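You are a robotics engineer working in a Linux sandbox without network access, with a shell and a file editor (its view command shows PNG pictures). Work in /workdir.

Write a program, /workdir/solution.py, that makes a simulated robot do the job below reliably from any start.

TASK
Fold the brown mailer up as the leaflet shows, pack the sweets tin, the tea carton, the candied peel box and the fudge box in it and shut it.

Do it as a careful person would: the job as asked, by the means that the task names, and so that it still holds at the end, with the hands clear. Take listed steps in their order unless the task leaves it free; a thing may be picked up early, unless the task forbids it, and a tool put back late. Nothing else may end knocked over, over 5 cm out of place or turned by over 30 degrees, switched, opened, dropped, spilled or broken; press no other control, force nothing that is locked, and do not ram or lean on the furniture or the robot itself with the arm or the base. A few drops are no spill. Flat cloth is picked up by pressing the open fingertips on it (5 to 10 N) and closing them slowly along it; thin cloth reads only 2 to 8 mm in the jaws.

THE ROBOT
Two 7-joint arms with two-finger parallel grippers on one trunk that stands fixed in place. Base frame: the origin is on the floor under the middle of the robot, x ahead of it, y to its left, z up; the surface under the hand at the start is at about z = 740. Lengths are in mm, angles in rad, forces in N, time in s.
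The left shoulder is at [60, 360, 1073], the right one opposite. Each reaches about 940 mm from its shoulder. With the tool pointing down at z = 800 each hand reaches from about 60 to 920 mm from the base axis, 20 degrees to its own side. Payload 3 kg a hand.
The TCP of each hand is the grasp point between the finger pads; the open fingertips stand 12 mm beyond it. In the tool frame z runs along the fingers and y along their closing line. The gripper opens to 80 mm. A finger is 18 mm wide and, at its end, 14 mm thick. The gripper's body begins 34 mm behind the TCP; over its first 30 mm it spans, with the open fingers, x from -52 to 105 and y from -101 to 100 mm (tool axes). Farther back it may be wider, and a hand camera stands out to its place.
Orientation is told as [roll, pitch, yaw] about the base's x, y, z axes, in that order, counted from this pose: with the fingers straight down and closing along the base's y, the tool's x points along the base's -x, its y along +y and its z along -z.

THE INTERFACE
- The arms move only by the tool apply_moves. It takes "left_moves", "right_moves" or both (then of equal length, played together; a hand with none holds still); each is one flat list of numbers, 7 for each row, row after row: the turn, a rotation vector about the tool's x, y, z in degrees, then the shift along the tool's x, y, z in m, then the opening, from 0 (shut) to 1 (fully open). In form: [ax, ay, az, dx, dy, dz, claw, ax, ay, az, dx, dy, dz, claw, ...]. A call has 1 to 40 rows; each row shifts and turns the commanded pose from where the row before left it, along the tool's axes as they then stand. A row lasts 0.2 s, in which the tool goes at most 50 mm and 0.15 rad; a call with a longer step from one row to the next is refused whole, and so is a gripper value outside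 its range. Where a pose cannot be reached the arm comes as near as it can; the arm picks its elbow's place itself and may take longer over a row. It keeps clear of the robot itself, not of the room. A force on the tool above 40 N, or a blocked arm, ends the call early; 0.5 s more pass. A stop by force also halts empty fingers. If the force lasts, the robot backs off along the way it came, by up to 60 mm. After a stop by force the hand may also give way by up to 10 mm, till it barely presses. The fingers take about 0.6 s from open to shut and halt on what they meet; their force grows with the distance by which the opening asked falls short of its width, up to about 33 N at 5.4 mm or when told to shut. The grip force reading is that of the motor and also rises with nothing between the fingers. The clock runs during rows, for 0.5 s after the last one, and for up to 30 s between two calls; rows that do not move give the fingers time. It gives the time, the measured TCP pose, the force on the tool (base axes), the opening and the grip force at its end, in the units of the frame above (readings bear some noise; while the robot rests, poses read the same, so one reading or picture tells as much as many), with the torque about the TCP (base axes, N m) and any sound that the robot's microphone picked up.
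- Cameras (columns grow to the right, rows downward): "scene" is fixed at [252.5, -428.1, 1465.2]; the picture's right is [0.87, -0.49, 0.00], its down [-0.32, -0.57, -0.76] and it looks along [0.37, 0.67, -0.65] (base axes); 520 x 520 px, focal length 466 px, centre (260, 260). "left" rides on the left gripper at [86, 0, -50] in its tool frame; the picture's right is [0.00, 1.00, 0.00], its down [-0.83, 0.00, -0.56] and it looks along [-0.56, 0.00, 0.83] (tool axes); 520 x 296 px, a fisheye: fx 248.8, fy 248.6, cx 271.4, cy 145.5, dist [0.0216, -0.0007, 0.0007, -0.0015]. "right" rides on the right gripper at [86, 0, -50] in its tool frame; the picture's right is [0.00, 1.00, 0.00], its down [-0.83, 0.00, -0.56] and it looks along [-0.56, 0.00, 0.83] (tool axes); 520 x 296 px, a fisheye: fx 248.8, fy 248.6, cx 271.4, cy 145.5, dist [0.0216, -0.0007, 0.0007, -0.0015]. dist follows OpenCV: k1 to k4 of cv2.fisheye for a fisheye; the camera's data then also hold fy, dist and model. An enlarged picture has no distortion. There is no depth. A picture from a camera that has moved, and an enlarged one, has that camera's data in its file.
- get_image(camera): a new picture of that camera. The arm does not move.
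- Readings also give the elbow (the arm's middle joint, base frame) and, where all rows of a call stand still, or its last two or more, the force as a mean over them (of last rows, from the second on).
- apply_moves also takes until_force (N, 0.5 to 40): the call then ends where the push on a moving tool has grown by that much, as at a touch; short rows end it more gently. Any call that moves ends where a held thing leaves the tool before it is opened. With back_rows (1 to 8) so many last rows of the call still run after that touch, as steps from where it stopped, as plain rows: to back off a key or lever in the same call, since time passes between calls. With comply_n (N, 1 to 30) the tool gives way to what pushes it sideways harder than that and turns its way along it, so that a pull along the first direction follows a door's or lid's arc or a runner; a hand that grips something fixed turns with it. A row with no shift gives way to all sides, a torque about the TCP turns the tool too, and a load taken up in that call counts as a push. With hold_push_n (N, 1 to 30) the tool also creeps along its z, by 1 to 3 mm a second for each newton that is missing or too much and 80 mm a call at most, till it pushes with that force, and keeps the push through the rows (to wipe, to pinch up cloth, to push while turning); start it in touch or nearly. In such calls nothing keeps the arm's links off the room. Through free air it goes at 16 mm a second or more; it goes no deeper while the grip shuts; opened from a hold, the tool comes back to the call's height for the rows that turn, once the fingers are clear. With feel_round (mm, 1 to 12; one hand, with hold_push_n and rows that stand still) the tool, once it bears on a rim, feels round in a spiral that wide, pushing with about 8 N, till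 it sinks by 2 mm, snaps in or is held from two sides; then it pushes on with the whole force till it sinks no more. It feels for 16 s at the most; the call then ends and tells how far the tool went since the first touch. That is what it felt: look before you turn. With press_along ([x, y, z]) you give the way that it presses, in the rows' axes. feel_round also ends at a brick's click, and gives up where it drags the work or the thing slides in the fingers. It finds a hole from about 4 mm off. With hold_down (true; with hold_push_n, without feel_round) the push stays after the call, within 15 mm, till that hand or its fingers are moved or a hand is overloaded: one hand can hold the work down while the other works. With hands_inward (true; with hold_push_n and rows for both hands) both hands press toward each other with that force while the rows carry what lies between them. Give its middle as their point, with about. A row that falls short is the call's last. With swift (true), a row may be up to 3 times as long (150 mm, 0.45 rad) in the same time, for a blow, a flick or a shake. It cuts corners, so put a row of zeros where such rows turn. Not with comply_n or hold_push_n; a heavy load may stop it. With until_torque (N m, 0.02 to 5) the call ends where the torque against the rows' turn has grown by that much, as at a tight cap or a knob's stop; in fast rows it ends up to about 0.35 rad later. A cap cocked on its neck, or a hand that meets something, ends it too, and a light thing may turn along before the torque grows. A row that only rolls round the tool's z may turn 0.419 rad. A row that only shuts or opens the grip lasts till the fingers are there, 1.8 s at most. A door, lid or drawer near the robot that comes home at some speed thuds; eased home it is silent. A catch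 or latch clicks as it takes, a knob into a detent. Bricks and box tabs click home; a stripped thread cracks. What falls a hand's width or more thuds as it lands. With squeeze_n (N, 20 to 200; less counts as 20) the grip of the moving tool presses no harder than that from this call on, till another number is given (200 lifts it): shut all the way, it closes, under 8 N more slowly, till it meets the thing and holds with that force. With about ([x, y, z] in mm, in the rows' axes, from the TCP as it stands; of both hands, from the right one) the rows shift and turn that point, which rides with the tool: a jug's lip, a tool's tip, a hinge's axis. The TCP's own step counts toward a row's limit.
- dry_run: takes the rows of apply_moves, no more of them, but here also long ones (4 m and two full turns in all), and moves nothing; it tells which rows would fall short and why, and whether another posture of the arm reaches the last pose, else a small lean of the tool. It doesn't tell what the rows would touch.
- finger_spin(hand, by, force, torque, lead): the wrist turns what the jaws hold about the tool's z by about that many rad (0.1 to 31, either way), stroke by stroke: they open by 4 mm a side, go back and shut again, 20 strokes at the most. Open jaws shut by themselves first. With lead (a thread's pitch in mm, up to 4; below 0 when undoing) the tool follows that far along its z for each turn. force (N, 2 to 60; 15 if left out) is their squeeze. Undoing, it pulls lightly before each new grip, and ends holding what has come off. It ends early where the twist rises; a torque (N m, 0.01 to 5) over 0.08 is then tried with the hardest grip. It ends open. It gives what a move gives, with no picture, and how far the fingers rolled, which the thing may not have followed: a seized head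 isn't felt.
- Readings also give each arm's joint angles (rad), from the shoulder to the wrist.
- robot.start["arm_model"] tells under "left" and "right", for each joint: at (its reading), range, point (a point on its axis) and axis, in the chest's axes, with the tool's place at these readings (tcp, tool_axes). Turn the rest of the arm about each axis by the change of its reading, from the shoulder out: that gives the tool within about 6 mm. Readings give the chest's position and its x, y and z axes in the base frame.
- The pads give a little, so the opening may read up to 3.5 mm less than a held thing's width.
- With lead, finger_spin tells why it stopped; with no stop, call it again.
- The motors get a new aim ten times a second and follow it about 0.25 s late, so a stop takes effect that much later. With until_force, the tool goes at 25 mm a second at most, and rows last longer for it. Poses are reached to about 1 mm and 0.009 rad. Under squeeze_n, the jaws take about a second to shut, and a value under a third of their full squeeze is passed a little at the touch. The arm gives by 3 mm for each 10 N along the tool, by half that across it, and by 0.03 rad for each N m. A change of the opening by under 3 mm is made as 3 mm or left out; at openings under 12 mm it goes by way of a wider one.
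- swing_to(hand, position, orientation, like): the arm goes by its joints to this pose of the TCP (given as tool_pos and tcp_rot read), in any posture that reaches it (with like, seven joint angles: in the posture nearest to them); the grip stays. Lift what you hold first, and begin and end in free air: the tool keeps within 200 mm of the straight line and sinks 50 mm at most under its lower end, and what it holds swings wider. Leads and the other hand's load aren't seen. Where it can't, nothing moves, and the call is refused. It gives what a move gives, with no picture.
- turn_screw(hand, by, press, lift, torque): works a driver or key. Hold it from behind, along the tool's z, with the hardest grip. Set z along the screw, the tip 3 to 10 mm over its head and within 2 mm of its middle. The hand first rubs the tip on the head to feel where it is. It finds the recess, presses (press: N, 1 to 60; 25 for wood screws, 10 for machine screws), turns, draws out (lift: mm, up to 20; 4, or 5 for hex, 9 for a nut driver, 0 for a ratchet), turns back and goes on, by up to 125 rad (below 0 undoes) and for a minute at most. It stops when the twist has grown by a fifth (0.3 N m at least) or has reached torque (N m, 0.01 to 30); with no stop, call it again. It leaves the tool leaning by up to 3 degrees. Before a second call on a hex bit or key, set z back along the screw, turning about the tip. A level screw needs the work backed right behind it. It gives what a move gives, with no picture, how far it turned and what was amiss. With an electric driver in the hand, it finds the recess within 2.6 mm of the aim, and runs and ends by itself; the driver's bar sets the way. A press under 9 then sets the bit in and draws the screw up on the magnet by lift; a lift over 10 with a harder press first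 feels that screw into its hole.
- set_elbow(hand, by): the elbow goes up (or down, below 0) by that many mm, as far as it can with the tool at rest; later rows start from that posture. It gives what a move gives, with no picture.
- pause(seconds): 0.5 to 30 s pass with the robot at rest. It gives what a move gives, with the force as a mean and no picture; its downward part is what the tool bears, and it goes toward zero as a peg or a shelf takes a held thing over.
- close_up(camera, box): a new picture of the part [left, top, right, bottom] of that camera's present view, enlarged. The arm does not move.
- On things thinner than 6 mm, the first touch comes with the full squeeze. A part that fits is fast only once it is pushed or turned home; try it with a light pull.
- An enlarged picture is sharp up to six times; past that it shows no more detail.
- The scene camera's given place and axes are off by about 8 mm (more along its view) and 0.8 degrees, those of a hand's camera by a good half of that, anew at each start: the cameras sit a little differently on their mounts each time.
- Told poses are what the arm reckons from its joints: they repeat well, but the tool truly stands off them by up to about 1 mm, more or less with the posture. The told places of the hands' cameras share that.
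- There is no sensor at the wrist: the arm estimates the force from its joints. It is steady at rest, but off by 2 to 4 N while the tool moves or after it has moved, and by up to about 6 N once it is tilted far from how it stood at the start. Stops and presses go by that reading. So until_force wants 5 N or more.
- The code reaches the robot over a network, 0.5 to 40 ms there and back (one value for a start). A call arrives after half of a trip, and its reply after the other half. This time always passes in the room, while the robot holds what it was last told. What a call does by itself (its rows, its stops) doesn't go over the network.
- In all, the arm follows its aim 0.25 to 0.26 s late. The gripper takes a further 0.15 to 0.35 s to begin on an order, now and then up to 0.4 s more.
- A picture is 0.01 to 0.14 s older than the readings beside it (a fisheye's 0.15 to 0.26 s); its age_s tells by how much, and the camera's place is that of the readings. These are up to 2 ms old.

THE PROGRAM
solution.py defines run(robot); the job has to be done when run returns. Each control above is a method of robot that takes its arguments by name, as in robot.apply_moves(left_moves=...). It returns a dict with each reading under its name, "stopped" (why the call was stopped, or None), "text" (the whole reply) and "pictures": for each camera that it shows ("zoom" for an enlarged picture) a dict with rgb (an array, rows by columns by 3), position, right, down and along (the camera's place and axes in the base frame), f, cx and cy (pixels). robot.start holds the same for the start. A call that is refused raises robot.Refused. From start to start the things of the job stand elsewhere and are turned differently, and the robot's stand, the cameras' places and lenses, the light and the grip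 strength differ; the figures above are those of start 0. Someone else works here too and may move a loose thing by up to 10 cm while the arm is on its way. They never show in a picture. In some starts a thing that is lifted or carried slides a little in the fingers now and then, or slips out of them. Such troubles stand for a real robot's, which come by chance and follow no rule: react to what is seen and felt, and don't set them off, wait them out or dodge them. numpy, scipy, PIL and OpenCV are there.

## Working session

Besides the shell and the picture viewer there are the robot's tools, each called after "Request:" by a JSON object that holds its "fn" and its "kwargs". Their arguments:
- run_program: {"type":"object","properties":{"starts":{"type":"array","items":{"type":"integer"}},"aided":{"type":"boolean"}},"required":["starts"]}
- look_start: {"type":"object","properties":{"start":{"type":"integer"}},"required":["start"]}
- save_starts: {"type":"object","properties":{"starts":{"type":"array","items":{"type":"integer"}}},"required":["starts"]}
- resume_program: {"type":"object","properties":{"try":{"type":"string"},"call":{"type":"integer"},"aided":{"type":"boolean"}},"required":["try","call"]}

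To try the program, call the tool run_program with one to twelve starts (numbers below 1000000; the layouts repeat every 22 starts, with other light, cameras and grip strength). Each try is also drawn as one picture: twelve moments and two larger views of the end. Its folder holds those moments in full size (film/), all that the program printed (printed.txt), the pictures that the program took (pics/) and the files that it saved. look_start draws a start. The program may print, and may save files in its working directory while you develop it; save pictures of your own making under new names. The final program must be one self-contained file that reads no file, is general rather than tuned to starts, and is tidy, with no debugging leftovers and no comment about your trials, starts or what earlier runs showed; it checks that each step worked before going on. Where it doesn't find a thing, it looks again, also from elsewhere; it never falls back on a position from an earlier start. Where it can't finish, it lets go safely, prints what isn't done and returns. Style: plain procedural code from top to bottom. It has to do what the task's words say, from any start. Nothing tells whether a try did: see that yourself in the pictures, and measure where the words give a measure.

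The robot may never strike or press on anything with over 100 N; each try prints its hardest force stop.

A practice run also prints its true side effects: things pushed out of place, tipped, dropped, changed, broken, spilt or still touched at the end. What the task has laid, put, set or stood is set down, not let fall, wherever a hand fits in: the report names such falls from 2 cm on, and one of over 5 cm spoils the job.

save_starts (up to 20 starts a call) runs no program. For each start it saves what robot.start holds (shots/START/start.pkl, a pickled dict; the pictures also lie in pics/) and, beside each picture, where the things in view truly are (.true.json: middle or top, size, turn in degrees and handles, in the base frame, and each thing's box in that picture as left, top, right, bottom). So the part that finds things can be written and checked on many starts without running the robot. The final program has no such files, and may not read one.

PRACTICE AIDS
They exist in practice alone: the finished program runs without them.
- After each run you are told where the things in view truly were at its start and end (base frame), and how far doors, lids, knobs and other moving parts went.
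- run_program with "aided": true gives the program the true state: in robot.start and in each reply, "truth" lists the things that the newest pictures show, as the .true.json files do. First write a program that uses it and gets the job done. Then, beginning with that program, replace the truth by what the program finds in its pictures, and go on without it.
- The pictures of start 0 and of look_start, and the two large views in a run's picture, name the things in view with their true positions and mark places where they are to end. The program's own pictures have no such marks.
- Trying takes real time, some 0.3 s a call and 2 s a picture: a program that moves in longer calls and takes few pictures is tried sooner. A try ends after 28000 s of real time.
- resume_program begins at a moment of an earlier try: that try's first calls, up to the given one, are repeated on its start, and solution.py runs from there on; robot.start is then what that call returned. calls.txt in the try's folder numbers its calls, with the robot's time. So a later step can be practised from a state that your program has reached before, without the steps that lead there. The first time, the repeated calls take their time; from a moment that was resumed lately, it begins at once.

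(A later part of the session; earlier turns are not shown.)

```bash
cd /workdir; cat src/c_see.py src/d_room.py
```

```text
# ---------------------------------------------------------------- pictures

def make_view(camera, picture):
    """A picture with its colours split into hue, set right for the camera's cast, and brightness."""
    log = np.log(picture['rgb'].astype(np.float32) + 8)
    hue = cv2.GaussianBlur(log[..., (0, 2)] - log[..., 1:2], (0, 0), 0.6)
    light = log.mean(2)
    if camera not in S.cast:
        S.cast[camera] = np.median(hue[(np.abs(hue).max(2) < 0.22) & (light > 4.1)], 0) - TABLE_HUE / 4
    usable = cv2.erode((light > 2.7).astype(np.float32), np.ones((3, 3)))
    if camera in HANDS:
        for u, v, reach in ((picture['cx'] + k * (18 + 1.2 * S.gap[camera]), 243, 40) for k in (-1, 1)):
            cv2.circle(usable, (int(u), v), reach, 0, -1)
        usable[245:] = 0
    view = SimpleNamespace(camera=camera, picture=picture, hue=(hue - S.cast[camera]).astype(np.float32),
                           light=light, usable=usable, likeness={},
                           axes=np.array([picture[k] for k in ('right', 'down', 'along')]).T)
    for hand in set(HANDS) - {camera}:
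        middles, radii = arm_now(hand)
        ahead = seen_from(eye(view), middles)
        sizes = 1.15 * picture['f'] * radii / np.maximum(ahead[:, 2], radii)
        for pixel, size, depth in zip(project(view, middles), sizes, ahead[:, 2]):
            if depth > 60:
                cv2.circle(usable, (int(pixel[0]), int(pixel[1])), int(size), 0, -1)
    return view


def take(camera, points=None):
    """A new view; the scene camera's is enlarged to the given points."""
    if points is None:
        return make_view(camera, S.robot.get_image(camera=camera)['pictures'][camera])
    pixels = project(S.scene, points)
    size = S.scene.light.shape[::-1]
    half = min(np.ptp(pixels, axis=0).max() / 2 + 15, min(size) / 2)
    middle = np.clip((pixels.min(0) + pixels.max(0)) / 2, half, np.array(size) - half)
    box = [int(v) for v in (*(middle - half), *(middle + half))]
    return make_view(camera, S.robot.close_up(camera=camera, box=box)['pictures']['zoom'])


def likeness(view, name):
    """How much each pixel has the colour of the card or of one of the goods, from 0 to 1."""
    if name not in view.likeness:
        line = (GOODS[name][1] if name in GOODS else CARD_HUE) - TABLE_HUE
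        size = np.linalg.norm(line)
        along = (view.hue - TABLE_HUE) @ line / size ** 2
        across = np.abs((view.hue - TABLE_HUE) @ (line[1], -line[0])) / size ** 2
        if name in GOODS:
            like = np.clip(along / 0.6, 0, 1) * np.clip(3 - 8 * across / (np.abs(along) + 0.2), 0, 1)
        else:
            like = np.clip(np.minimum(along, 6 - 2.5 * along), 0, 1) * np.clip(3 - 6 * across, 0, 1)
        view.likeness[name] = like.astype(np.float32)
    return view.likeness[name]


def eye(view, mounts=None):
    """The camera's frame, with the error of its mount taken out."""
    error = (mounts or S.mounts)[view.camera]
    T = frame(view.axes, view.picture['position'])
    return T @ frame(rx(error[3]) @ ry(error[4]) @ rz(error[5]), error[:3])


def project(view, points, mounts=None):
    picture = view.picture
    p = seen_from(eye(view, mounts), points)
    radius = np.hypot(p[..., 0], p[..., 1]) + 1e-9
    angle = np.arctan2(radius, p[..., 2])
    if picture.get('model') == 'fisheye':
        bent = np.minimum(angle, 1.5)
        bent = bent * (1 + sum(k * bent ** (2 * i + 2) for i, k in enumerate(picture['dist'])))
    else:
        bent = np.tan(np.minimum(angle, 1.5))
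    focal = np.array([picture['f'], picture.get('fy', picture['f'])])
    return p[..., :2] * (bent / radius)[..., None] * focal + (picture['cx'] - 0.5, picture['cy'] - 0.5)


def sample(image, pixels):
    return cv2.remap(image, np.atleast_3d(pixels).reshape(len(pixels), -1, 2).astype(np.float32), None,
                     cv2.INTER_LINEAR)


def first_hit(frames, origin, rays):
    """For each ray, how far it goes till it meets one of the pieces."""
    nearest = np.full(len(rays), 9999.0)
    for name, T in frames.items():
        piece = SLABS[name]
        start, ways = seen_from(T, origin), rays @ T[:3, :3]
        far = (piece.half - start[2]) / np.where(np.abs(ways[:, 2]) < 1e-6, 1e-6, ways[:, 2])
        inside = ((start[:2] + far[:, None] * ways[:, :2]) @ piece.normals.T < piece.limits + 0.5).all(1)
        nearest = np.where(inside & (far > 0), np.minimum(nearest, far), nearest)
    return nearest


def rim(view, state):
    """The edges of a thing as a view would show them: points, outward ways, and which lie against the room."""
    frames = pieces(state)
    origin = eye(view)[:3, 3]
    names, local, points, ways = [], [], [], []
    for name, T in frames.items():
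        piece = SLABS[name]
        start = seen_from(T, origin)
        way = unit(np.cross(piece.tangents, piece.points - start))
        way *= np.sign(np.cross(piece.tangents, (0, 0, 1))[:, None] @ way[..., None] + 1e-9)[:, 0]
        edge = piece.points + np.sign(way) * (0, 0, piece.half)
        names += [name] * len(edge)
        local.append(edge)
        points.append(carry(T, edge))
        ways.append(way @ T[:3, :3].T)
    names, local, points, ways = np.array(names), np.vstack(local), np.vstack(points), np.vstack(ways)
    depth = np.linalg.norm(points - origin, axis=1)
    pixels = project(view, points)
    across = project(view, points + ways) - pixels
    scale = np.linalg.norm(across, axis=1)
    ahead, beside, beyond = (first_hit(frames, origin, unit(points + out * ways - origin)) for out in (0, 2, 4))
    free = beyond > 9000
    shown = (ahead > depth - 6) & (free | (2 * beside - beyond > depth + 12)) & (scale > 0.05)
    shown &= sample(view.usable, pixels)[:, 0] > 0.9
    return SimpleNamespace(names=names[shown], local=local[shown], pixels=pixels[shown], scale=scale[shown],
                           across=unit(across[shown]), free=free[shown])


def measure(view, state, reach):
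    """Where the picture has a thing's edges, searched within reach of where the state puts them.

    Against the room an edge is told by the colour, and against the thing itself by the brightness.
    """
    edges = rim(view, state)
    if not len(edges.pixels):
        return None
    span = np.maximum(reach * edges.scale, 2)[:, None]
    offsets = np.arange(-int(span.max()) - 4, int(span.max()) + 5)
    along = edges.pixels[:, None] + offsets[:, None] * edges.across[:, None]
    like = sample(likeness(view, state['name']), along)
    fade, shade = (ndimage.correlate1d(profile, np.array([1, 1, 1, 0, -1, -1, -1]) / 3, mode='nearest')
                   for profile in (like, sample(view.light, along)))
    drop = np.where(edges.free[:, None], fade, np.minimum(2.5 * np.abs(shade), 0.6) * (np.abs(fade) < 0.4) * like)
    drop *= ndimage.minimum_filter1d(sample(view.usable, along), 7) > 0.9
    best = np.argmax(drop * np.exp(-0.5 * (offsets / span) ** 2) * (np.abs(offsets) <= span), 1)
    for _ in range(3):
        best = np.clip(best, 1, len(offsets) - 2)
        a, b, c = around = np.array([drop[np.arange(len(best)), best + k] for k in (-1, 0, 1)])
        peak, best = best, best + around.argmax(0) - 1
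    shift = offsets[peak] + np.clip(0.5 * (a - c) / np.minimum(a - 2 * b + c, -1e-3), -0.5, 0.5)
    return SimpleNamespace(**vars(edges), view=view, found=edges.pixels + shift[:, None] * edges.across,
                           weight=np.where(b > 0.2, b, 0), near=np.exp(-0.5 * (shift / span[:, 0]) ** 2))


def support(views, state, reach=2.5):
    """How far the pictures bear a state out: edges that are found count for it, missing ones against it."""
    marks = [mark for mark in (measure(view, state, reach) for view in views) if mark]
    return sum((np.minimum(1, 2 * mark.weight) * mark.near - np.where(mark.free, 0.5, 0.3)).sum() for mark in marks)


def misfit(marks, state, mounts):
    """How many pixels each measured edge lies off the model."""
    frames = pieces(state)
    errors = []
    for mark in marks:
        points = np.zeros_like(mark.local)
        for name, T in frames.items():
            points[mark.names == name] = carry(T, mark.local[mark.names == name])
        errors.append(((project(mark.view, points, mounts) - mark.found) * mark.across).sum(1))
    return np.concatenate(errors)


def fit(views, state, spread, reaches=(12, 6, 3, 2), cameras=()):
    """Fits a thing's outline to the pictures. Spread names what is free, and how uncertain it is.

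    The mounts of the given cameras are fitted along with it. Gives the new state, and the share of the
    edges in view that the pictures bear out.
    """
    keys = list(spread)
    sigma = np.concatenate([list(spread.values())] + [[6] * 3 + [0.6] * 3 if camera == 'scene' else
                                                      [3.5] * 3 + [0.4] * 3 for camera in cameras])

    def unpack(x):
        values = x * sigma
        mounts = dict(zip(cameras, values[len(keys):].reshape(-1, 6)))
        return {**state, **{key: state.get(key, 0) + v for key, v in zip(keys, values)}}, {**S.mounts, **mounts}

    x = np.concatenate([np.zeros(len(keys))] + [S.mounts[camera] for camera in cameras]) / sigma
    for reach in reaches:
        now, S.mounts = unpack(x)
        marks = [mark for mark in (measure(view, now, reach) for view in views) if mark]
        if not marks:
            return state, 0
        weight, scale = (np.concatenate([getattr(mark, key) for mark in marks]) for key in ('weight', 'scale'))
        error = misfit(marks, *unpack(x))
        slope = np.array([misfit(marks, *unpack(x + 0.01 * e)) - error for e in np.eye(len(x))]).T / 0.01
        for _ in range(4):
            trust = weight / (1 + (error / np.maximum(0.7, reach * scale / 3)) ** 2) / 9
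            change = -np.linalg.solve(slope.T * trust @ slope + np.eye(len(x)), slope.T @ (trust * error) + x)
            x, error = x + change, error + slope @ change
    now, S.mounts = unpack(x)
    good = (weight > 0) & (np.abs(error) < np.maximum(1.2, 1.5 * scale))
    return now, good.sum() / max(len(good), 20 if state['name'] in GOODS else 150)


def table_grid(T, x_range, y_range, cell, z=0):
    """Points over a part of the table, as rows along the frame's x and columns along its y."""
    x, y = np.meshgrid(np.arange(*x_range, cell), np.arange(*y_range, cell), indexing='ij')
    return carry(T, np.dstack([x, y, np.full(x.shape, z)]))


def from_above(views, images, points):
    """The mean of the views' images at the given points, and how many views show each point."""
    total = count = 0
    for view, image in zip(views, images):
        pixels = project(view, points)
        shown = sample(view.usable, pixels) > 0.9
        total, count = total + shown * sample(image.astype(np.float32), pixels), count + shown
    return total / np.maximum(count, 1), count


def footprint(state, T, x_range, y_range, cell):
    """A mask of what a thing covers, on the grid of table_grid."""
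    mask = np.zeros((len(np.arange(*x_range, cell)), len(np.arange(*y_range, cell))), np.uint8)
    for name, piece in pieces(state).items():
        corners = SLABS[name].corners
        corners = seen_from(T, carry(piece, np.c_[corners, np.zeros(len(corners))]))[:, :2]
        cv2.fillPoly(mask, [np.int32(16 * (corners - (x_range[0], y_range[0]))[:, ::-1] / cell)], 1, shift=4)
    return mask


def search(views, name, T, grid, allowed=1):
    """The places on a grid where a thing's outline matches its colour, the best first: state and match, 1 at best."""
    half, ring, height, period = (72, 16, 16, 180) if name in GOODS else (330, 30, 3, 360)
    cell, points = grid[2], table_grid(T, *grid, height)
    like, count = from_above(views, [likeness(view, name) ** 2 for view in views], points)
    like = np.pad((2 * like - 1) * (count > 0), half // cell).astype(np.float32)
    matches = []
    for yaw in range(0, period, 4):
        mask = footprint(dict(name=name, x=0, y=0, yaw=yaw), flat(0, 0, 0), (-half, half + 1), (-half, half + 1), cell)
        template = 2.0 * mask - cv2.dilate(mask, np.ones((2 * ring // cell + 1,) * 2))
        matches.append(cv2.matchTemplate(like, np.float32(template / np.abs(template).sum()), cv2.TM_CCORR))
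    match, yaws, found = np.max(matches, 0) * allowed, wrap(heading(T) + 4 * np.argmax(matches, 0)), []
    for _ in range(3):
        best = np.unravel_index(match.argmax(), match.shape)
        found.append((dict(name=name, x=points[best][0], y=points[best][1], yaw=yaws[best]), match[best]))
        match[np.linalg.norm(points - points[best], axis=2) < 50] = 0
    return found


# ---------------------------------------------------------------- the room

def find_table(views):
    """The table's frame: its origin on the front edge, where the floor's colour ends, and x across that edge."""
    cell, x_range, y_range = 5, (-100, 1000), (-900, 900)
    points = table_grid(flat(0, 0, 0), x_range, y_range, cell)
    bare = cv2.dilate(footprint(S.mailer, flat(0, 0, 0), x_range, y_range, cell), np.ones((9, 9))) == 0
    slopes = np.zeros((2, *bare.shape))
    for view in views:
        floor, shown = from_above([view], [np.minimum(1, 2 * likeness(view, 'mailer'))], points)
        slopes += np.gradient(cv2.GaussianBlur(floor, (0, 0), 1)) * ndimage.binary_erosion(bare & (shown > 0), None, 3)
    best = -np.inf
    for yaw in np.arange(-75, 75, 0.5):
        way = np.array(cs(yaw))
        bins = np.maximum(0, points[..., :2] @ way / 3).astype(int)
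        drop = ndimage.gaussian_filter1d(np.bincount(bins.ravel(), -np.tensordot(way, slopes, 1).ravel()), 2)
        drop = drop[40:int(way @ (S.mailer['x'], S.mailer['y']) / 3)]
        if len(drop) and drop.max() > best:
            best, table = drop.max(), flat(*way * (3 * (np.argmax(drop) + 40.5)), yaw)
    return table


def distances(mask):
    return ndimage.distance_transform_edt(~mask) * MAP[2] if mask.any() else np.full(mask.shape, 999.0)


def find_wall(views):
    """How far along the table its end meets the wall, which shows as a straight step to a lighter and warmer grey."""
    points, steps = table_grid(S.table, (20, 450), *MAP[1:]), []
    for view in views:
        pixels = project(view, points)
        shade = sample(view.light + 2 * (view.hue[..., 0] - view.hue[..., 1]), pixels)
        shade[sample(view.usable, pixels) < 0.9] = np.nan
        steps.append(shade[:, 4:] - shade[:, :-4])
    along = np.arange(*MAP[1], MAP[2])[2:-2]
    step = np.ma.median(np.ma.masked_invalid(np.vstack(steps)), 0).filled(0)
    return along[np.argmax(step * (along > seen_from(S.table, place()[:3, 3])[1] + 200))]


def off_table(views):
    """A map of how far the hue is from that of the table round the blank; NaN where no view shows it."""
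    points = table_grid(S.table, *MAP)
    near = distances(footprint(S.mailer, S.table, *MAP) > 0)
    ring = (near > 15) & (near < 90) & (seen_from(S.table, points)[..., 0] > 20)
    maps = []
    for view in views:
        pixels = project(view, points)
        hue, shown = sample(view.hue, pixels), sample(view.usable, pixels) > 0.9
        table = hue[ring & shown & (np.abs(hue).max(2) < 0.15)]
        if len(table) > 100:
            maps.append(np.ma.array(hue - np.median(table, 0), mask=np.dstack([~shown] * 2)))
    return np.abs(np.ma.median(np.ma.array(maps), 0).filled(np.nan)).max(2)


def map_room(views):
    """Maps the wall at the table's end, and the tall and the low things on the table. Finds the goods."""
    u, v = np.moveaxis(seen_from(S.table, table_grid(S.table, *MAP))[..., :2], -1, 0)
    tint, beyond = off_table(views), v >= find_wall(views)
    top = (u > 15) & (distances(beyond) > 15) & (distances(footprint(S.mailer, S.table, *MAP) > 0) > 10)
    pale = ndimage.binary_opening(top & ~(tint < 0.055) & ~(tint > 0.17), np.ones((6, 6)))
    taken = ndimage.binary_opening(top & ~(tint < 0.065), np.ones((2, 2)))
    tall = taken & (distances(pale) < 50)
    S.layers = dict(wall=(2000, distances(beyond)), tall=(350, distances(tall)))
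    S.free = np.uint8((u > 0) & ~beyond & ~tall)
    S.goods = {}
    for name in GOODS:
        find_goods(views, name)
    blobs = ndimage.label(taken & ~tall & (S.layers['goods'][1] > 16))[0]
    S.layers['low'] = (55, distances((blobs > 0) & (np.bincount(blobs.ravel())[blobs] > 160)))


def map_uncovered(views):
    """Adds the coloured things to the map that lay under the blank or that it has drawn along."""
    points = table_grid(S.table, *MAP)
    tint, shown = from_above(views, [(np.abs(view.hue).max(2) > 0.6) for view in views], points)
    near = distances(footprint(S.mailer, S.table, *MAP) > 0) < 120
    taken = ndimage.binary_opening((tint > 0.9) & near & (S.free > 0) & (S.layers['goods'][1] > 40), np.ones((3, 3)))
    S.layers['low'] = (55, np.minimum(S.layers['low'][1], distances(taken)))


def find_goods(views, name, radius=None, least=0.6):
    """Searches for one of the goods, if need be only round its last place. Tells whether the pictures show it."""
    allowed = S.free > footprint(S.mailer, S.table, *MAP)
    if radius:
        allowed = allowed * (np.linalg.norm(table_grid(S.table, *MAP) - place(S.goods[name])[:3, 3], axis=2) < radius)
    fits = [fit(views, {**state, 'yaw': state['yaw'] + turned}, dict(x=10, y=10, yaw=10), (14, 10, 6, 3, 2))
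            for state, match in search(views, name, S.table, MAP, allowed) if match > 0.42 for turned in (0, 90)]
    found = [state for state, share in fits if share > least]
    if found:
        S.goods[name] = max(found, key=lambda state: support(views, state))
    map_goods()
    return bool(found)


def map_goods():
    covered = sum((footprint(state, S.table, *MAP) for state in S.goods.values()), np.zeros_like(S.free))
    S.layers['goods'] = (22, distances(covered > 0))


def look_from(hand, pose):
    """Takes a hand to a pose, or as near to it as suits its arm. Tells whether it got there."""
    way = unit((seen_from(place(), S.arms[hand].point[0]) - pose.T[:3, 3]) * (1, 1, 0))
    best, chosen = 7, None
    for i, (pull, rise) in enumerate(((0, 0), (0, 50), (60, 0), (-60, 30), (120, 30), (-120, 60), (180, 60))):
        path = [shifted(pose, *way * pull + (0, 0, rise))]
        cost = i / 2 + ease(hand, path) + brushing(spot(S.mailer), path) if i / 2 < best else np.inf
        if cost < best:
            best, chosen = cost, path
    try:
        if chosen:
            stage(hand, chosen)
    except Trouble:
        return False
    return bool(chosen)


def look_with_both(poses):
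    """Takes pictures from a pose for each hand. A hand that finds no way to its pose tries again after the other."""
    for hand in [hand for hand, pose in poses.items() if not look_from(hand, pose)]:
        look_from(hand, poses[hand])
    wait(0.5)
    return [take(hand) for hand in HANDS]


def look_round():
    """Looks at the mailer and the table round it from high in front and from the sides."""
    middle = carry(place(), (0, 55, 0))
    ahead = within(flat(*middle[:2], np.degrees(np.arctan2(middle[1], middle[0])) * 0.8 - 96))
    views = []
    for where in (lambda side: tips(side * 170, -170, 340, 0, -19, gap=80),
                  lambda side: tips(side * 190, -30, 230, side * 90, gap=80)):
        order = sorted(HANDS, key=lambda hand: np.linalg.norm(S.aim[hand][:2, 3] - middle[:2]))
        views += look_with_both({hand: moved(ahead, where(SIDE[hand])) for hand in order})
    return views + [take('scene', surface(S.mailer))]


def survey():
    """Finds the blank and maps the table. The blank's known outline also shows how the cameras sit."""
    views = [make_view(camera, picture) for camera, picture in S.robot.start['pictures'].items()]
    S.scene = next(view for view in views if view.camera == 'scene')
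    for _ in range(3):
        S.mailer = search(views, 'mailer', flat(0, 0, 0), ((100, 1050), (-750, 750), 6))[0][0]
        S.mailer = fit(views, S.mailer, dict(x=30, y=30, yaw=10), (30, 20, 12, 6, 3), CAMERAS)[0]
        views += look_round()
        S.mailer, share = fit(views, S.mailer, dict(x=10, y=10, yaw=3), (8, 5, 3, 2, 2), CAMERAS)
        if share > 0.55:
            S.table = find_table(views)
            map_room(views)
            return views
        views, S.mounts = views[-5:], {camera: np.zeros(6) for camera in CAMERAS}
    raise Trouble('the blank is not to be seen')
```

```bash
cd /workdir; cat src/e_strokes.py
```

```text
# ---------------------------------------------------------------- strokes

def reach(hand, pose):
    """The stroke that brings a hand in from wherever it is."""
    return Stroke({hand: [pose]}, None)


def go(hand, step, *poses, **options):
    """A stroke of one hand, step mm a row."""
    return Stroke({hand: list(poses)}, step, **options)


def legs(strokes):
    """For each stroke that brings a hand in, by its number: the hand and all of its way from there on."""
    found, latest = {}, {}
    for i, stroke in enumerate(strokes):
        for hand, path in stroke.paths.items():
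            if not stroke.step:
                found[i] = latest[hand] = hand, []
            latest[hand][1].extend(path)
    return found


def perform(stroke):
    spin = min(0.14, stroke.step / 100)
    hand, path = next(iter(stroke.paths.items()))
    try:
        move(stroke.paths, stroke.step, spin)
    except Slip:
        if stroke.holds:
            raise
        done = np.argmin([np.linalg.norm((pose.T - here(hand).T)[:3, 3]) for pose in path])
        move({name: poses[min(done, len(poses) - 1):] for name, poses in stroke.paths.items()}, stroke.step, spin)
    opening = S.reply[f'{hand}_opening']
    if stroke.holds and not stroke.holds[0] < opening < stroke.holds[1]:
        raise Trouble(f'the {hand} fingers stand {opening:.1f} mm apart')
    if stroke.pause:
        wait(stroke.pause)


def play(strokes, company=True):
    """Plays strokes. Just before the first touch, it makes sure that the mailer is still in its place."""
    ways, rise, S.clicks = legs(strokes), dict.fromkeys(HANDS, 0), 0
    first = next(i for i, stroke in enumerate(strokes) if stroke.step)
    for i, stroke in enumerate(strokes):
        if i == first:
            confirm()
        if not stroke.step:
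            stage(*ways[i], company)
        elif not (stroke.till_click and S.clicks > 1):
            perform(stroke._replace(paths={hand: [shifted(pose, z=rise[hand]) for pose in path]
                                           for hand, path in stroke.paths.items()}))
        if stroke.feels:
            rise = {hand: np.clip(measured(hand)[2, 3] - TABLE - 12, 0, 1.5) + 1.1 for hand in HANDS}


def back_off():
    """Sets what is held down on the table or lets go of the card, and draws the hands back along their fingers."""
    for hand in (S.working, OTHER[S.working]):
        for _ in range(2):
            try:
                if S.holding == hand:
                    S.holding = None
                    if S.reply[f'{hand}_opening'] > 15:
                        if seen_from(S.table, S.aim[hand][:3, 3])[0] < 30:
                            move({hand: [S.source]}, 25)
                        move({hand: [shifted(here(hand), z=20 - here(hand).T[2, 3])]}, 3, touch=6)
                        grip(hand, min(80, S.reply[f'{hand}_opening'] + 7))
                if S.aim[hand][2, 3] < TABLE + 228:
                    if S.reply[f'{hand}_opening'] > S.gap[hand] + 1:
                        grip(hand, min(80, S.reply[f'{hand}_opening'] + 16))
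                    move({hand: [backed(here(hand), 60)]}, 15)
                break
            except Trouble as trouble:
                print(f'While drawing back: {trouble}.')


def hinge(end, radius, angle):
    """Where the outer face of the front (end -1) or back wall (end 1) is, in y and z, so far from its crease."""
    c, s = cs(angle)
    return end * (59 + radius * c + 1.5 * s), 1.5 + radius * s - 1.5 * c


def press_down(hand, pose, pull=0):
    return [reach(hand, shifted(pose, z=80)), go(hand, 25, shifted(pose, z=5)), go(hand, 3, shifted(pose, 0, -pull, -5))]


def lift_off(hand, pose):
    return [go(hand, 30, shifted(pose, z=80))]


def take_hold(hand, pose, gap=50):
    return [reach(hand, opened(backed(pose, 65), gap)), go(hand, 30, opened(pose, gap)),
            go(hand, 30, pose, pose, holds=CARD)]


def let_go(hand, pose, gap=45):
    pose = opened(pose, gap)
    return [go(hand, 30, pose, pose, backed(pose, 65))]


def on_flap(hand):
    """Open fingertips on the flat side flap, to hold the mailer in place."""
    return tips(SIDE[hand] * 200, 0, 0.5, SIDE[hand] * 90, gap=80)


def front_wall_strokes(hand, state):
    """One hand holds the base down. The other lifts the front wall where it juts over the table's edge."""
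    other = OTHER[hand]
    hold = tips(SIDE[other] * 25, 20, 5.7, 180, -24, gap=80)

    def finger(angle, feed=0):
        lean = np.interp(angle, (0, 60, 130), (12, 15, 32))
        c, s = cs(lean)
        y, z = np.add(hinge(-1, 61.5 - feed, angle), (12 * s, -12 * c)) if angle < 90 - lean else hinge(-1, 49.5, angle)
        return tips(SIDE[hand] * 38, y - 9 * c, z - 9 * s, 0, lean)

    now = state.get('front wall', 0)
    if now < 25:
        beside = shifted(finger(0, -6), z=-1)
        start = [reach(hand, shifted(beside, 0, -6, 90)), go(hand, 25, shifted(beside, 0, -4, 17)), go(hand, 4, beside),
                 go(hand, 2, finger(0, 2), finger(6, 4), finger(15, 4)), go(hand, 4, finger(25, 4), finger(35, 4))]
    else:
        start = [reach(hand, shifted(finger(now), 0, -25, 80)), go(hand, 25, shifted(finger(now), 0, -15))]
    rising = [finger(angle, np.interp(angle, (45, 85), (4, 0))) for angle in range(45, 146, 10) if angle > now]
    return [*press_down(other, hold, 2), *start, go(hand, 8, *rising, finger(148)),
            go(hand, 3, finger(158), pause=4),
            go(hand, 15, *map(finger, range(150, 69, -20))), *lift_off(hand, finger(70)), *lift_off(other, hold)]


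def front_grip(hand, angle=90, x=55, height=44):
    """The fingers on the upper part of the raised front wall."""
    c, s = cs(angle)
    return tips(SIDE[hand] * x, -59 - height * c, 1.5 + height * s, SIDE[hand] * 90, 90 - angle, SIDE[hand] * 20)


def slide_strokes(hand, spots):
    """Draws the mailer along the table by its front wall, which is taken above the goods."""
    poses = [moved(within(flat(*where)) @ tilt(S.mailer), front_grip(hand, 90, 25, 48 if S.packed else 44))
             for where in spots]
    return [*take_hold(hand, poses[0], 40), go(hand, 20, *poses, holds=CARD), *let_go(hand, poses[-1], 30)]


def back_crease_strokes(hand, state):
    """Breaks the back crease by tipping the base up. That lifts the lid enough for a finger to get under it."""
    other, side = OTHER[hand], SIDE[hand]
    hold = tips(side * 55, 137, 5.8, side * 90, 0, side * 18, 80)
    tipped = [moved(pivot((0, 59, 1.5), rx(-angle)), front_grip(other, np.interp(angle, (0, 40, 60), (90, 76, 74))))
              for angle in np.linspace(0, 58, 7)]
    return [*press_down(hand, hold, 2), *take_hold(other, tipped[0]),
            go(other, 15, *tipped[1:], pause=3, holds=CARD), go(other, 15, *tipped[:0:-1], holds=CARD),
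            *let_go(other, tipped[1]), *lift_off(hand, hold)]


def back_wall_strokes(hand, state):
    """One hand holds the base flat. The other gets under the lid's rim and takes the back wall well past upright."""
    other, side, now = OTHER[hand], SIDE[hand], state.get('back wall', 0)

    def finger(y, z, lean=0):
        c, s = cs(lean)
        return tips(side * 30, y + 9 * c, z - 9 * s, 0, -lean)

    def under_rim(angle):
        y, z = hinge(1, 232, angle)
        low = np.interp(angle, (8, 15, 35, 60), (20, 20, 12, 16))
        return finger(y, max(4, z - low), np.interp(angle, (10, 40), (0, 8)))

    behind = [finger(*hinge(1, radius, angle), lean) for radius, angle, lean in (
        (220, 72, 8), (217, 90, 8), (217, 105, 10), (215, 118, 20), (200, 128, 28), (140, 133, 28), (85, 136, 28),
        (85, 141, 25))]
    first = finger(302, 4) if now < 25 else shifted(under_rim(now), 0, 20, -12)
    rising = [under_rim(angle) for angle in (5, 10, 15, 20, 25, 30, 37, 45, 55, 65) if angle > now or now < 25]
    return [*press_down(other, on_flap(other)),
            reach(hand, shifted(first, 0, -8, 100)), go(hand, 35, shifted(first, z=76), first),
            go(hand, 12, *rising, under_rim(75)), go(hand, 22, *behind[1:-1]), go(hand, 5, behind[-1], pause=4),
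            go(hand, 30, *behind[-3::-1]), *lift_off(hand, behind[0]), *lift_off(other, on_flap(other))]


def ear_pose(side, end, angle, wall, radius, z, yaw, lean, roll, gap):
    """One finger of the hand against the outer face of an ear that is folded to this angle."""
    R = rz(side * yaw) @ rx(lean) @ ry(-side * roll) @ rz(90) @ DOWN
    (c, s), (ca, sa) = cs(wall), cs(angle)
    up, out, across = np.array([(0, end * c, s), (0, end * s, -c), (side, 0, 0)])
    normal = sa * across + ca * out
    facing = normal @ R
    point = (side * 90, end * 59, 0) + radius * (ca * across - sa * out) + (z - 1.5) * up
    point += normal * (1.5 + 9 * abs(facing[0]) + 7 * abs(facing[1]) + 8 * max(0, facing[2]))
    point[2] = z
    return Pose(frame(R, point - R[:, 1] * np.sign(R[:2, 1] @ (side, 1)) * (gap / 2 + 7) - 12 * R[:, 2]), gap)


def back_ear_strokes(hand):
    side = SIDE[hand]

    def finger(angle):
        return ear_pose(side, 1, angle, *(np.interp(angle, (-20, 20, 40, 60, 80, 100, 135), values) for values in (
            (77, 88, 88, 86, 84, 82, 80), (46, 44, 44, 44, 44, 44, 44), (35, 36, 37, 37, 37, 37, 36),
            (60, 54, 45, 34, 28, 22, 15), (33, 32, 30, 25, 20, 15, 14), (-2, -6, -10, -17, -18, -17, -15))), 80)

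    return [reach(hand, shifted(finger(-20), side * 60, 0, 110)), go(hand, 40, shifted(finger(-20), side * 22, 0, 40)),
            go(hand, 15, finger(-20)), go(hand, 11, *map(finger, (*range(-10, 41, 10), *range(55, 136, 16))), pause=4),
            go(hand, 20, *map(finger, (120, 103, 87, 70)), backed(finger(70), 60))]


def front_ear_strokes(hand):
    """The finger first pushes low down. Else the wall would tip and the ear's edge dig into the side flap."""
    def finger(angle):
        wall, radius, z, roll, gap = (np.interp(angle, (-45, 4, 38, 55, 89, 140), values) for values in (
            (88, 90, 90, 89, 88, 84), (45, 45, 44, 42, 42, 42), (22, 19, 20, 25, 30, 30), (10, 19, 19, 17, 10, 10),
            (0, 0, 0, 20, 80, 80)))
        return ear_pose(SIDE[hand], -1, angle, wall, radius, z, 90, 10, roll, gap)

    return [reach(hand, backed(finger(-48), 70)), go(hand, 30, finger(-48)),
            go(hand, 12, *map(finger, range(-30, 141, 17)), pause=4),
            go(hand, 20, *map(finger, (125, 107, 88, 70)), backed(finger(70), 70))]


def ear_strokes(hand, state):
    """Pushes the ears of one side in that are still out, while the other hand holds the mailer."""
    other = OTHER[hand]
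    strokes = press_down(other, on_flap(other))
    for ear, make in (('back ear', back_ear_strokes), ('front ear', front_ear_strokes)):
        if state.get(f'{hand} {ear}', 0) < EAR[0]:
            strokes += make(hand)
    return strokes + lift_off(other, on_flap(other))


def side_wall_strokes(hand, state):
    """The other hand tips the mailer by its tuck, so that this one gets under the flap and rolls it over the ears.

    A flap that is bent over already is raised by the outer finger and folded down by the inner one.
    """
    other, side = OTHER[hand], SIDE[hand]
    back = np.clip(state.get('back wall', 0), 62, 91)

    def tuck(angle, gap=0, down=0):
        y, z = hinge(1, 212 - down, angle)
        return tips(-side * 42, y - 1.5, z, -side * 90, max(angle - 90, -8), -side * 25, gap)

    def face(x, z, gap=0, low=22, lean=15):
        c, s = cs(lean)
        return tips(side * (x + (14 + gap / 2) * c - low * s), -8, z - (14 + gap / 2) * s - low * c, 0, 0, side * lean, gap)

    def arc(angle, gap, low=10, lean=15):
        c, s = cs(angle)
        return face(93 + 126 * c + 1.5 * s, 1.5 + 126 * s, gap, low, lean)

    def astride(x, z, gap):
        return tips(side * (x + gap / 2), -8, z, gap=gap)

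    def pinch(x, lean, gap=0):
        c, s = cs(lean)
        return tips(side * (x - 9 * s), -8, 37 - 9 * c, 0, 0, side * lean, gap)

    def beneath(angle, gap=80):
        (c, s), (cl, sl) = cs(angle), cs(35)
        x, z = 93 + 63 * c + 3 * s - gap / 2 * cl - 7 * sl, 1.5 + 63 * s + gap / 2 * sl - 7 * cl
        return tips(side * x, -8, z, 0, 0, side * 35, gap)

    def front(y, z=52):
        return tips(side * 70, y, z, 0, 5, side * 15)

    taken, hold = tuck(max(back, 82)), tuck(91, 0, 2)
    half_tipped, tipped = (moved(pivot((-side * 93, 0, 0), ry(-side * angle)), hold) for angle in (9, 18))
    strokes = [reach(other, backed(tuck(back, 70), 60)), go(other, 30, tuck(back, 70)),
               go(other, 20, opened(taken, 6), taken, taken, taken, holds=CARD),
               go(other, 10, shifted(taken, z=-2), hold, holds=CARD)]
    if state.get('front wall', 0) < 87:
        strokes += [reach(hand, front(-100, 110)), go(hand, 30, front(-95)), go(hand, 6, front(-68.5), pause=1),
                    go(hand, 30, front(-90), front(-100, 110))]
    if state.get(f'{hand} wall top', 0) + state.get(f'{hand} inner wall', 0) < 65:
        strokes += [reach(hand, face(228, 170)),
                    go(other, 25, tipped, holds=CARD), go(hand, 25, face(222, 90)), go(hand, 8, face(207, 90)),
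                    Stroke({other: [half_tipped, hold], hand: [face(199, 88), face(186, 86)]}, 10, holds=CARD),
                    go(hand, 12, arc(50, 10, 16), arc(60, 25), arc(70, 44, 14, 8), arc(80, 44, 18, 0),
                       astride(109, 110, 44)),
                    go(hand, 8, astride(92, 106, 48), astride(76, 97, 54), astride(62, 84, 56), astride(60, 73, 52)),
                    go(hand, 6, astride(68, 65, 46), astride(65, 59, 46))]
    else:
        angles = np.linspace(np.clip(state[f'{hand} outer wall'] - 12, 14, 70), 90, 6)
        strokes += [reach(hand, shifted(beneath(angles[0]), side * 25, 0, 110)),
                    go(hand, 20, shifted(beneath(angles[0]), side * 14)),
                    go(hand, 8, *map(beneath, angles), *(beneath(90, gap) for gap in (68, 56, 46, 46))),
                    go(hand, 8, astride(52, 58, 46))]
    rocking = go(hand, 40, *(pinch(89.5, lean) for lean in (8, 0, -5, -10) for _ in range(4)), till_click=True)
    return [*strokes, go(hand, 6, astride(62, 42, 44), astride(67.5, 27, 44)),
            go(hand, 40, *[pinch(84, -10, 30)] * 2, *[pinch(88, -10)] * 4, holds=DOUBLE_WALL), rocking, rocking, rocking,
            go(hand, 20, *[pinch(89.5, -10, 30)] * 3, pinch(89.5, -5, 30), astride(74.5, 110, 30)),
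            *let_go(other, hold, 40)]


def over_slot(side, z, gap=0):
    """The hand over one half of the box, with a thing's underside at the height z. It leans away from the lid."""
    return moved(frame(ry(-7 * side), (34 * side, 3, z)), tips(0, 0, 10, 0, 16, 0, gap))


def filling_strokes(hand, state):
    return [reach(hand, over_slot(SIDE[hand], 90, 45)), go(hand, 30, *(
        over_slot(side, z, 45) for side, z in ((SIDE[hand], 10), (SIDE[hand], 90), (-SIDE[hand], 90), (-SIDE[hand], 10))))]


def tuck_grip(hand, angle=0, down=2.5, lean=8):
    """The fingers on the tuck of the upright lid, turned about the tuck's crease."""
    pose = tips(SIDE[hand] * (lean - 23), 60.3, 212 - down, SIDE[hand] * 90, 0, SIDE[hand] * lean)
    return moved(pivot((0, 60.3, 179.5 - down), rx(angle)), pose)


def wing_strokes(hand, state):
    """One finger pushes the wing round; then the fingers pinch it against the lid, so that it stays folded."""
    other, side = OTHER[hand], SIDE[hand]

    def pad(x, y, gap=55):
        return tips(side * x, y + gap / 2, 135, side * 90, 0, side * 60, gap)

    def push(angle):
        (c, s), radius = cs(angle), np.interp(angle, (90, 120), (43, 48))
        return pad(86.5 + radius * c + 1.5 * s, 60 - radius * s + 1.5 * c + np.interp(angle, (75, 105), (14, 0)))

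    def pinch(angle, slack=0):
        c, s = cs(180 - angle)
        gap = 1.5 + (23.5 * s + 1.5) / c
        return pad(63, 61.5 - gap, gap + slack)

    hold = tuck_grip(other, lean=28)
    return [*take_hold(other, shifted(hold, z=2.5)), go(other, 10, hold),
            reach(hand, pad(190, 100)), go(hand, 30, pad(130, 90)), go(hand, 10, *map(push, range(0, 121, 15))),
            go(hand, 8, pinch(130, 6), pinch(145, 1), pinch(155), *[pinch(165)] * 3, pause=4),
            go(hand, 15, pinch(130, 10), push(120), push(100), push(80), pad(150, 25)),
            go(hand, 30, shifted(pad(150, 25), side * 50, 0, 70)), *let_go(other, hold)]


def tuck_strokes(hand, state):
    return [*take_hold(hand, tuck_grip(hand, 0, 0)),
            go(hand, 12, *(tuck_grip(hand, angle) for angle in (0, 15, 30, 45, 60, 75, 92)), pause=4, holds=CARD),
            go(hand, 12, tuck_grip(hand, 75), tuck_grip(hand, 55, 0)), *let_go(hand, tuck_grip(hand, 55, 0), 40)]


def lid_strokes(hand, state):
    """The fingers straddle the tuck's crease, steer the tuck in behind the front wall and press the lid home."""
    other, side = OTHER[hand], SIDE[hand]

    def cap(tuck):
        c, s = cs(tuck)
        gap = 57 * s - 3
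        return tips(0, 64 - gap / 2, 181 + 57 * c, side * 90, gap=gap)

    def straddle(lid, tuck, on_tuck, on_lid, slack=0):
        (c, s), (ct, st) = cs(lid), cs(tuck)
        along, inward = np.array([(-s, c), (-c, -s)])
        crease = (60, 64.5) + 115 * along
        front = crease + on_tuck * (ct * along + st * inward) + 1.5 * (st * along - ct * inward)
        rear = crease - on_lid * along - (1.5 + slack) * inward
        span = rear - front
        return tips(0, *(front + rear) / 2, side * 90, np.degrees(np.arctan2(span[1], span[0])), 0, np.linalg.norm(span))

    def push(lid, on_lid, lean, gap):
        (c, s), (cl, sl) = cs(lid), cs(lean)
        y, z = 60 - (115 - on_lid) * s + 1.5 * c, 64.5 + (115 - on_lid) * c + 1.5 * s
        return tips(0, y - gap / 2 * cl, z - gap / 2 * sl, side * 90, lean, 0, gap)

    def stop(x, y, z):
        R = rz(-side * 135) @ rx(38) @ rz(90) @ DOWN
        return Pose(frame(R, (-side * x, y, z) - 12 * R[:, 2]), 0)

    now, home = state.get('lid', 0), push(91.5, 38, 0, 80)
    if now > 65:
        return [*press_down(hand, shifted(push(now, 38, 0, 80), z=8))[:2], go(hand, 5, home, pause=1), *lift_off(hand, home)]
    over, *bending = (moved(pivot((0, 60, 64.5), rx(now)), pose) for pose in (
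        shifted(cap(45), z=50), *map(cap, (45, 60, 75, 90)), straddle(0, 102, 46, 9, 2), straddle(0, 112, 40, 14)))
    closing = [straddle(*values) for values in (
        (20, 112, 39, 22), (30, 112, 37, 27), (40, 112, 36, 31), (52, 114, 34, 35), (60, 114, 32, 38), (66, 112, 30, 40),
        (70, 110, 27, 40)) if values[0] > now] + [push(74, 38, 18, 55), push(80, 38, 10, 70), push(86, 38, 3, 80), home]
    taking = [reach(hand, over), go(hand, 30, bending[0]), go(hand, 8, *bending[1:], closing[0])]
    backing = [reach(other, stop(130, 110, 150)), go(other, 30, stop(70, 98, 40)), go(other, 5, stop(70, 75, 40))]
    return [*(taking + backing if now < 20 else backing + taking), go(hand, 8, *closing[1:], pause=1),
            *lift_off(hand, home), go(other, 25, stop(70, 100, 40), stop(130, 110, 150))]


# The leaflet's steps: how each is done, which hands can do it, and the creases that it folds.
EAR = 71, 80, 135
STEPS = [Step('raising the front wall', front_wall_strokes, HANDS, {'front wall': (72, 90, 130)}),
         Step('breaking the back crease', back_crease_strokes, HANDS, {'back wall': (6, 13, 90)}),
         Step('raising the back wall', back_wall_strokes, HANDS, {'back wall': (60, 78, 120)}),
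         *(Step(f'folding the {hand} ears in', ear_strokes, [hand], {f'{hand} back ear': EAR, f'{hand} front ear': EAR})
           for hand in HANDS),
         *(Step(f'rolling the {hand} side wall over', side_wall_strokes, [hand], {f'{hand} outer wall': (80, 90, 90)})
           for hand in HANDS),
         Step('packing the goods', filling_strokes, HANDS, {}),
         *(Step(f'folding the {hand} wing', wing_strokes, [hand], {f'{hand} wing': (85, 94, 130)}) for hand in HANDS),
         Step('folding the tuck', tuck_strokes, HANDS, {'tuck': (36, 52, 110)}),
         Step('shutting the lid', lid_strokes, HANDS, {'lid': (84, 90, 90), 'tuck': (75, 90, 99)})]


def side_wall(hand, *angles):
    return dict(zip((f'{hand} outer wall', f'{hand} wall top', f'{hand} inner wall'), angles))


def after(step, state):
    """The state in which a step should leave the mailer. A side wall holds its ears and their walls square."""
    state = {**state, **{crease: usual for crease, (_, usual, _) in step.creases.items()}}
    if step.strokes is side_wall_strokes:
        hand = step.hands[0]
        state.update({**side_wall(hand, 90, 80, 100), f'{hand} back ear': 90, f'{hand} front ear': 90,
                      'front wall': 89, 'back wall': 90})
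    return state


def outcomes(step):
    """The states in which a step may have left the mailer. A side wall that is not latched springs half open."""
    states = [after(step, S.mailer), S.mailer]
    if step.strokes is side_wall_strokes and S.clicks < 2:
        states += [{**S.mailer, **side_wall(step.hands[0], 50, *bends)} for bends in ((37, 9), (40, 36), (52, 56))]
    return states


def held_square(state):
    """The creases that latched side walls hold, so that their angles need no fitting."""
    hands = [hand for hand in HANDS if state.get(f'{hand} wall top', 0) > 60 and state[f'{hand} outer wall'] > 80]
    parts = [f'{hand} {part}' for hand in hands for part in ('outer wall', 'front ear', 'back ear')]
    return parts + ['front wall', 'back wall'] * (len(hands) == 2)
```

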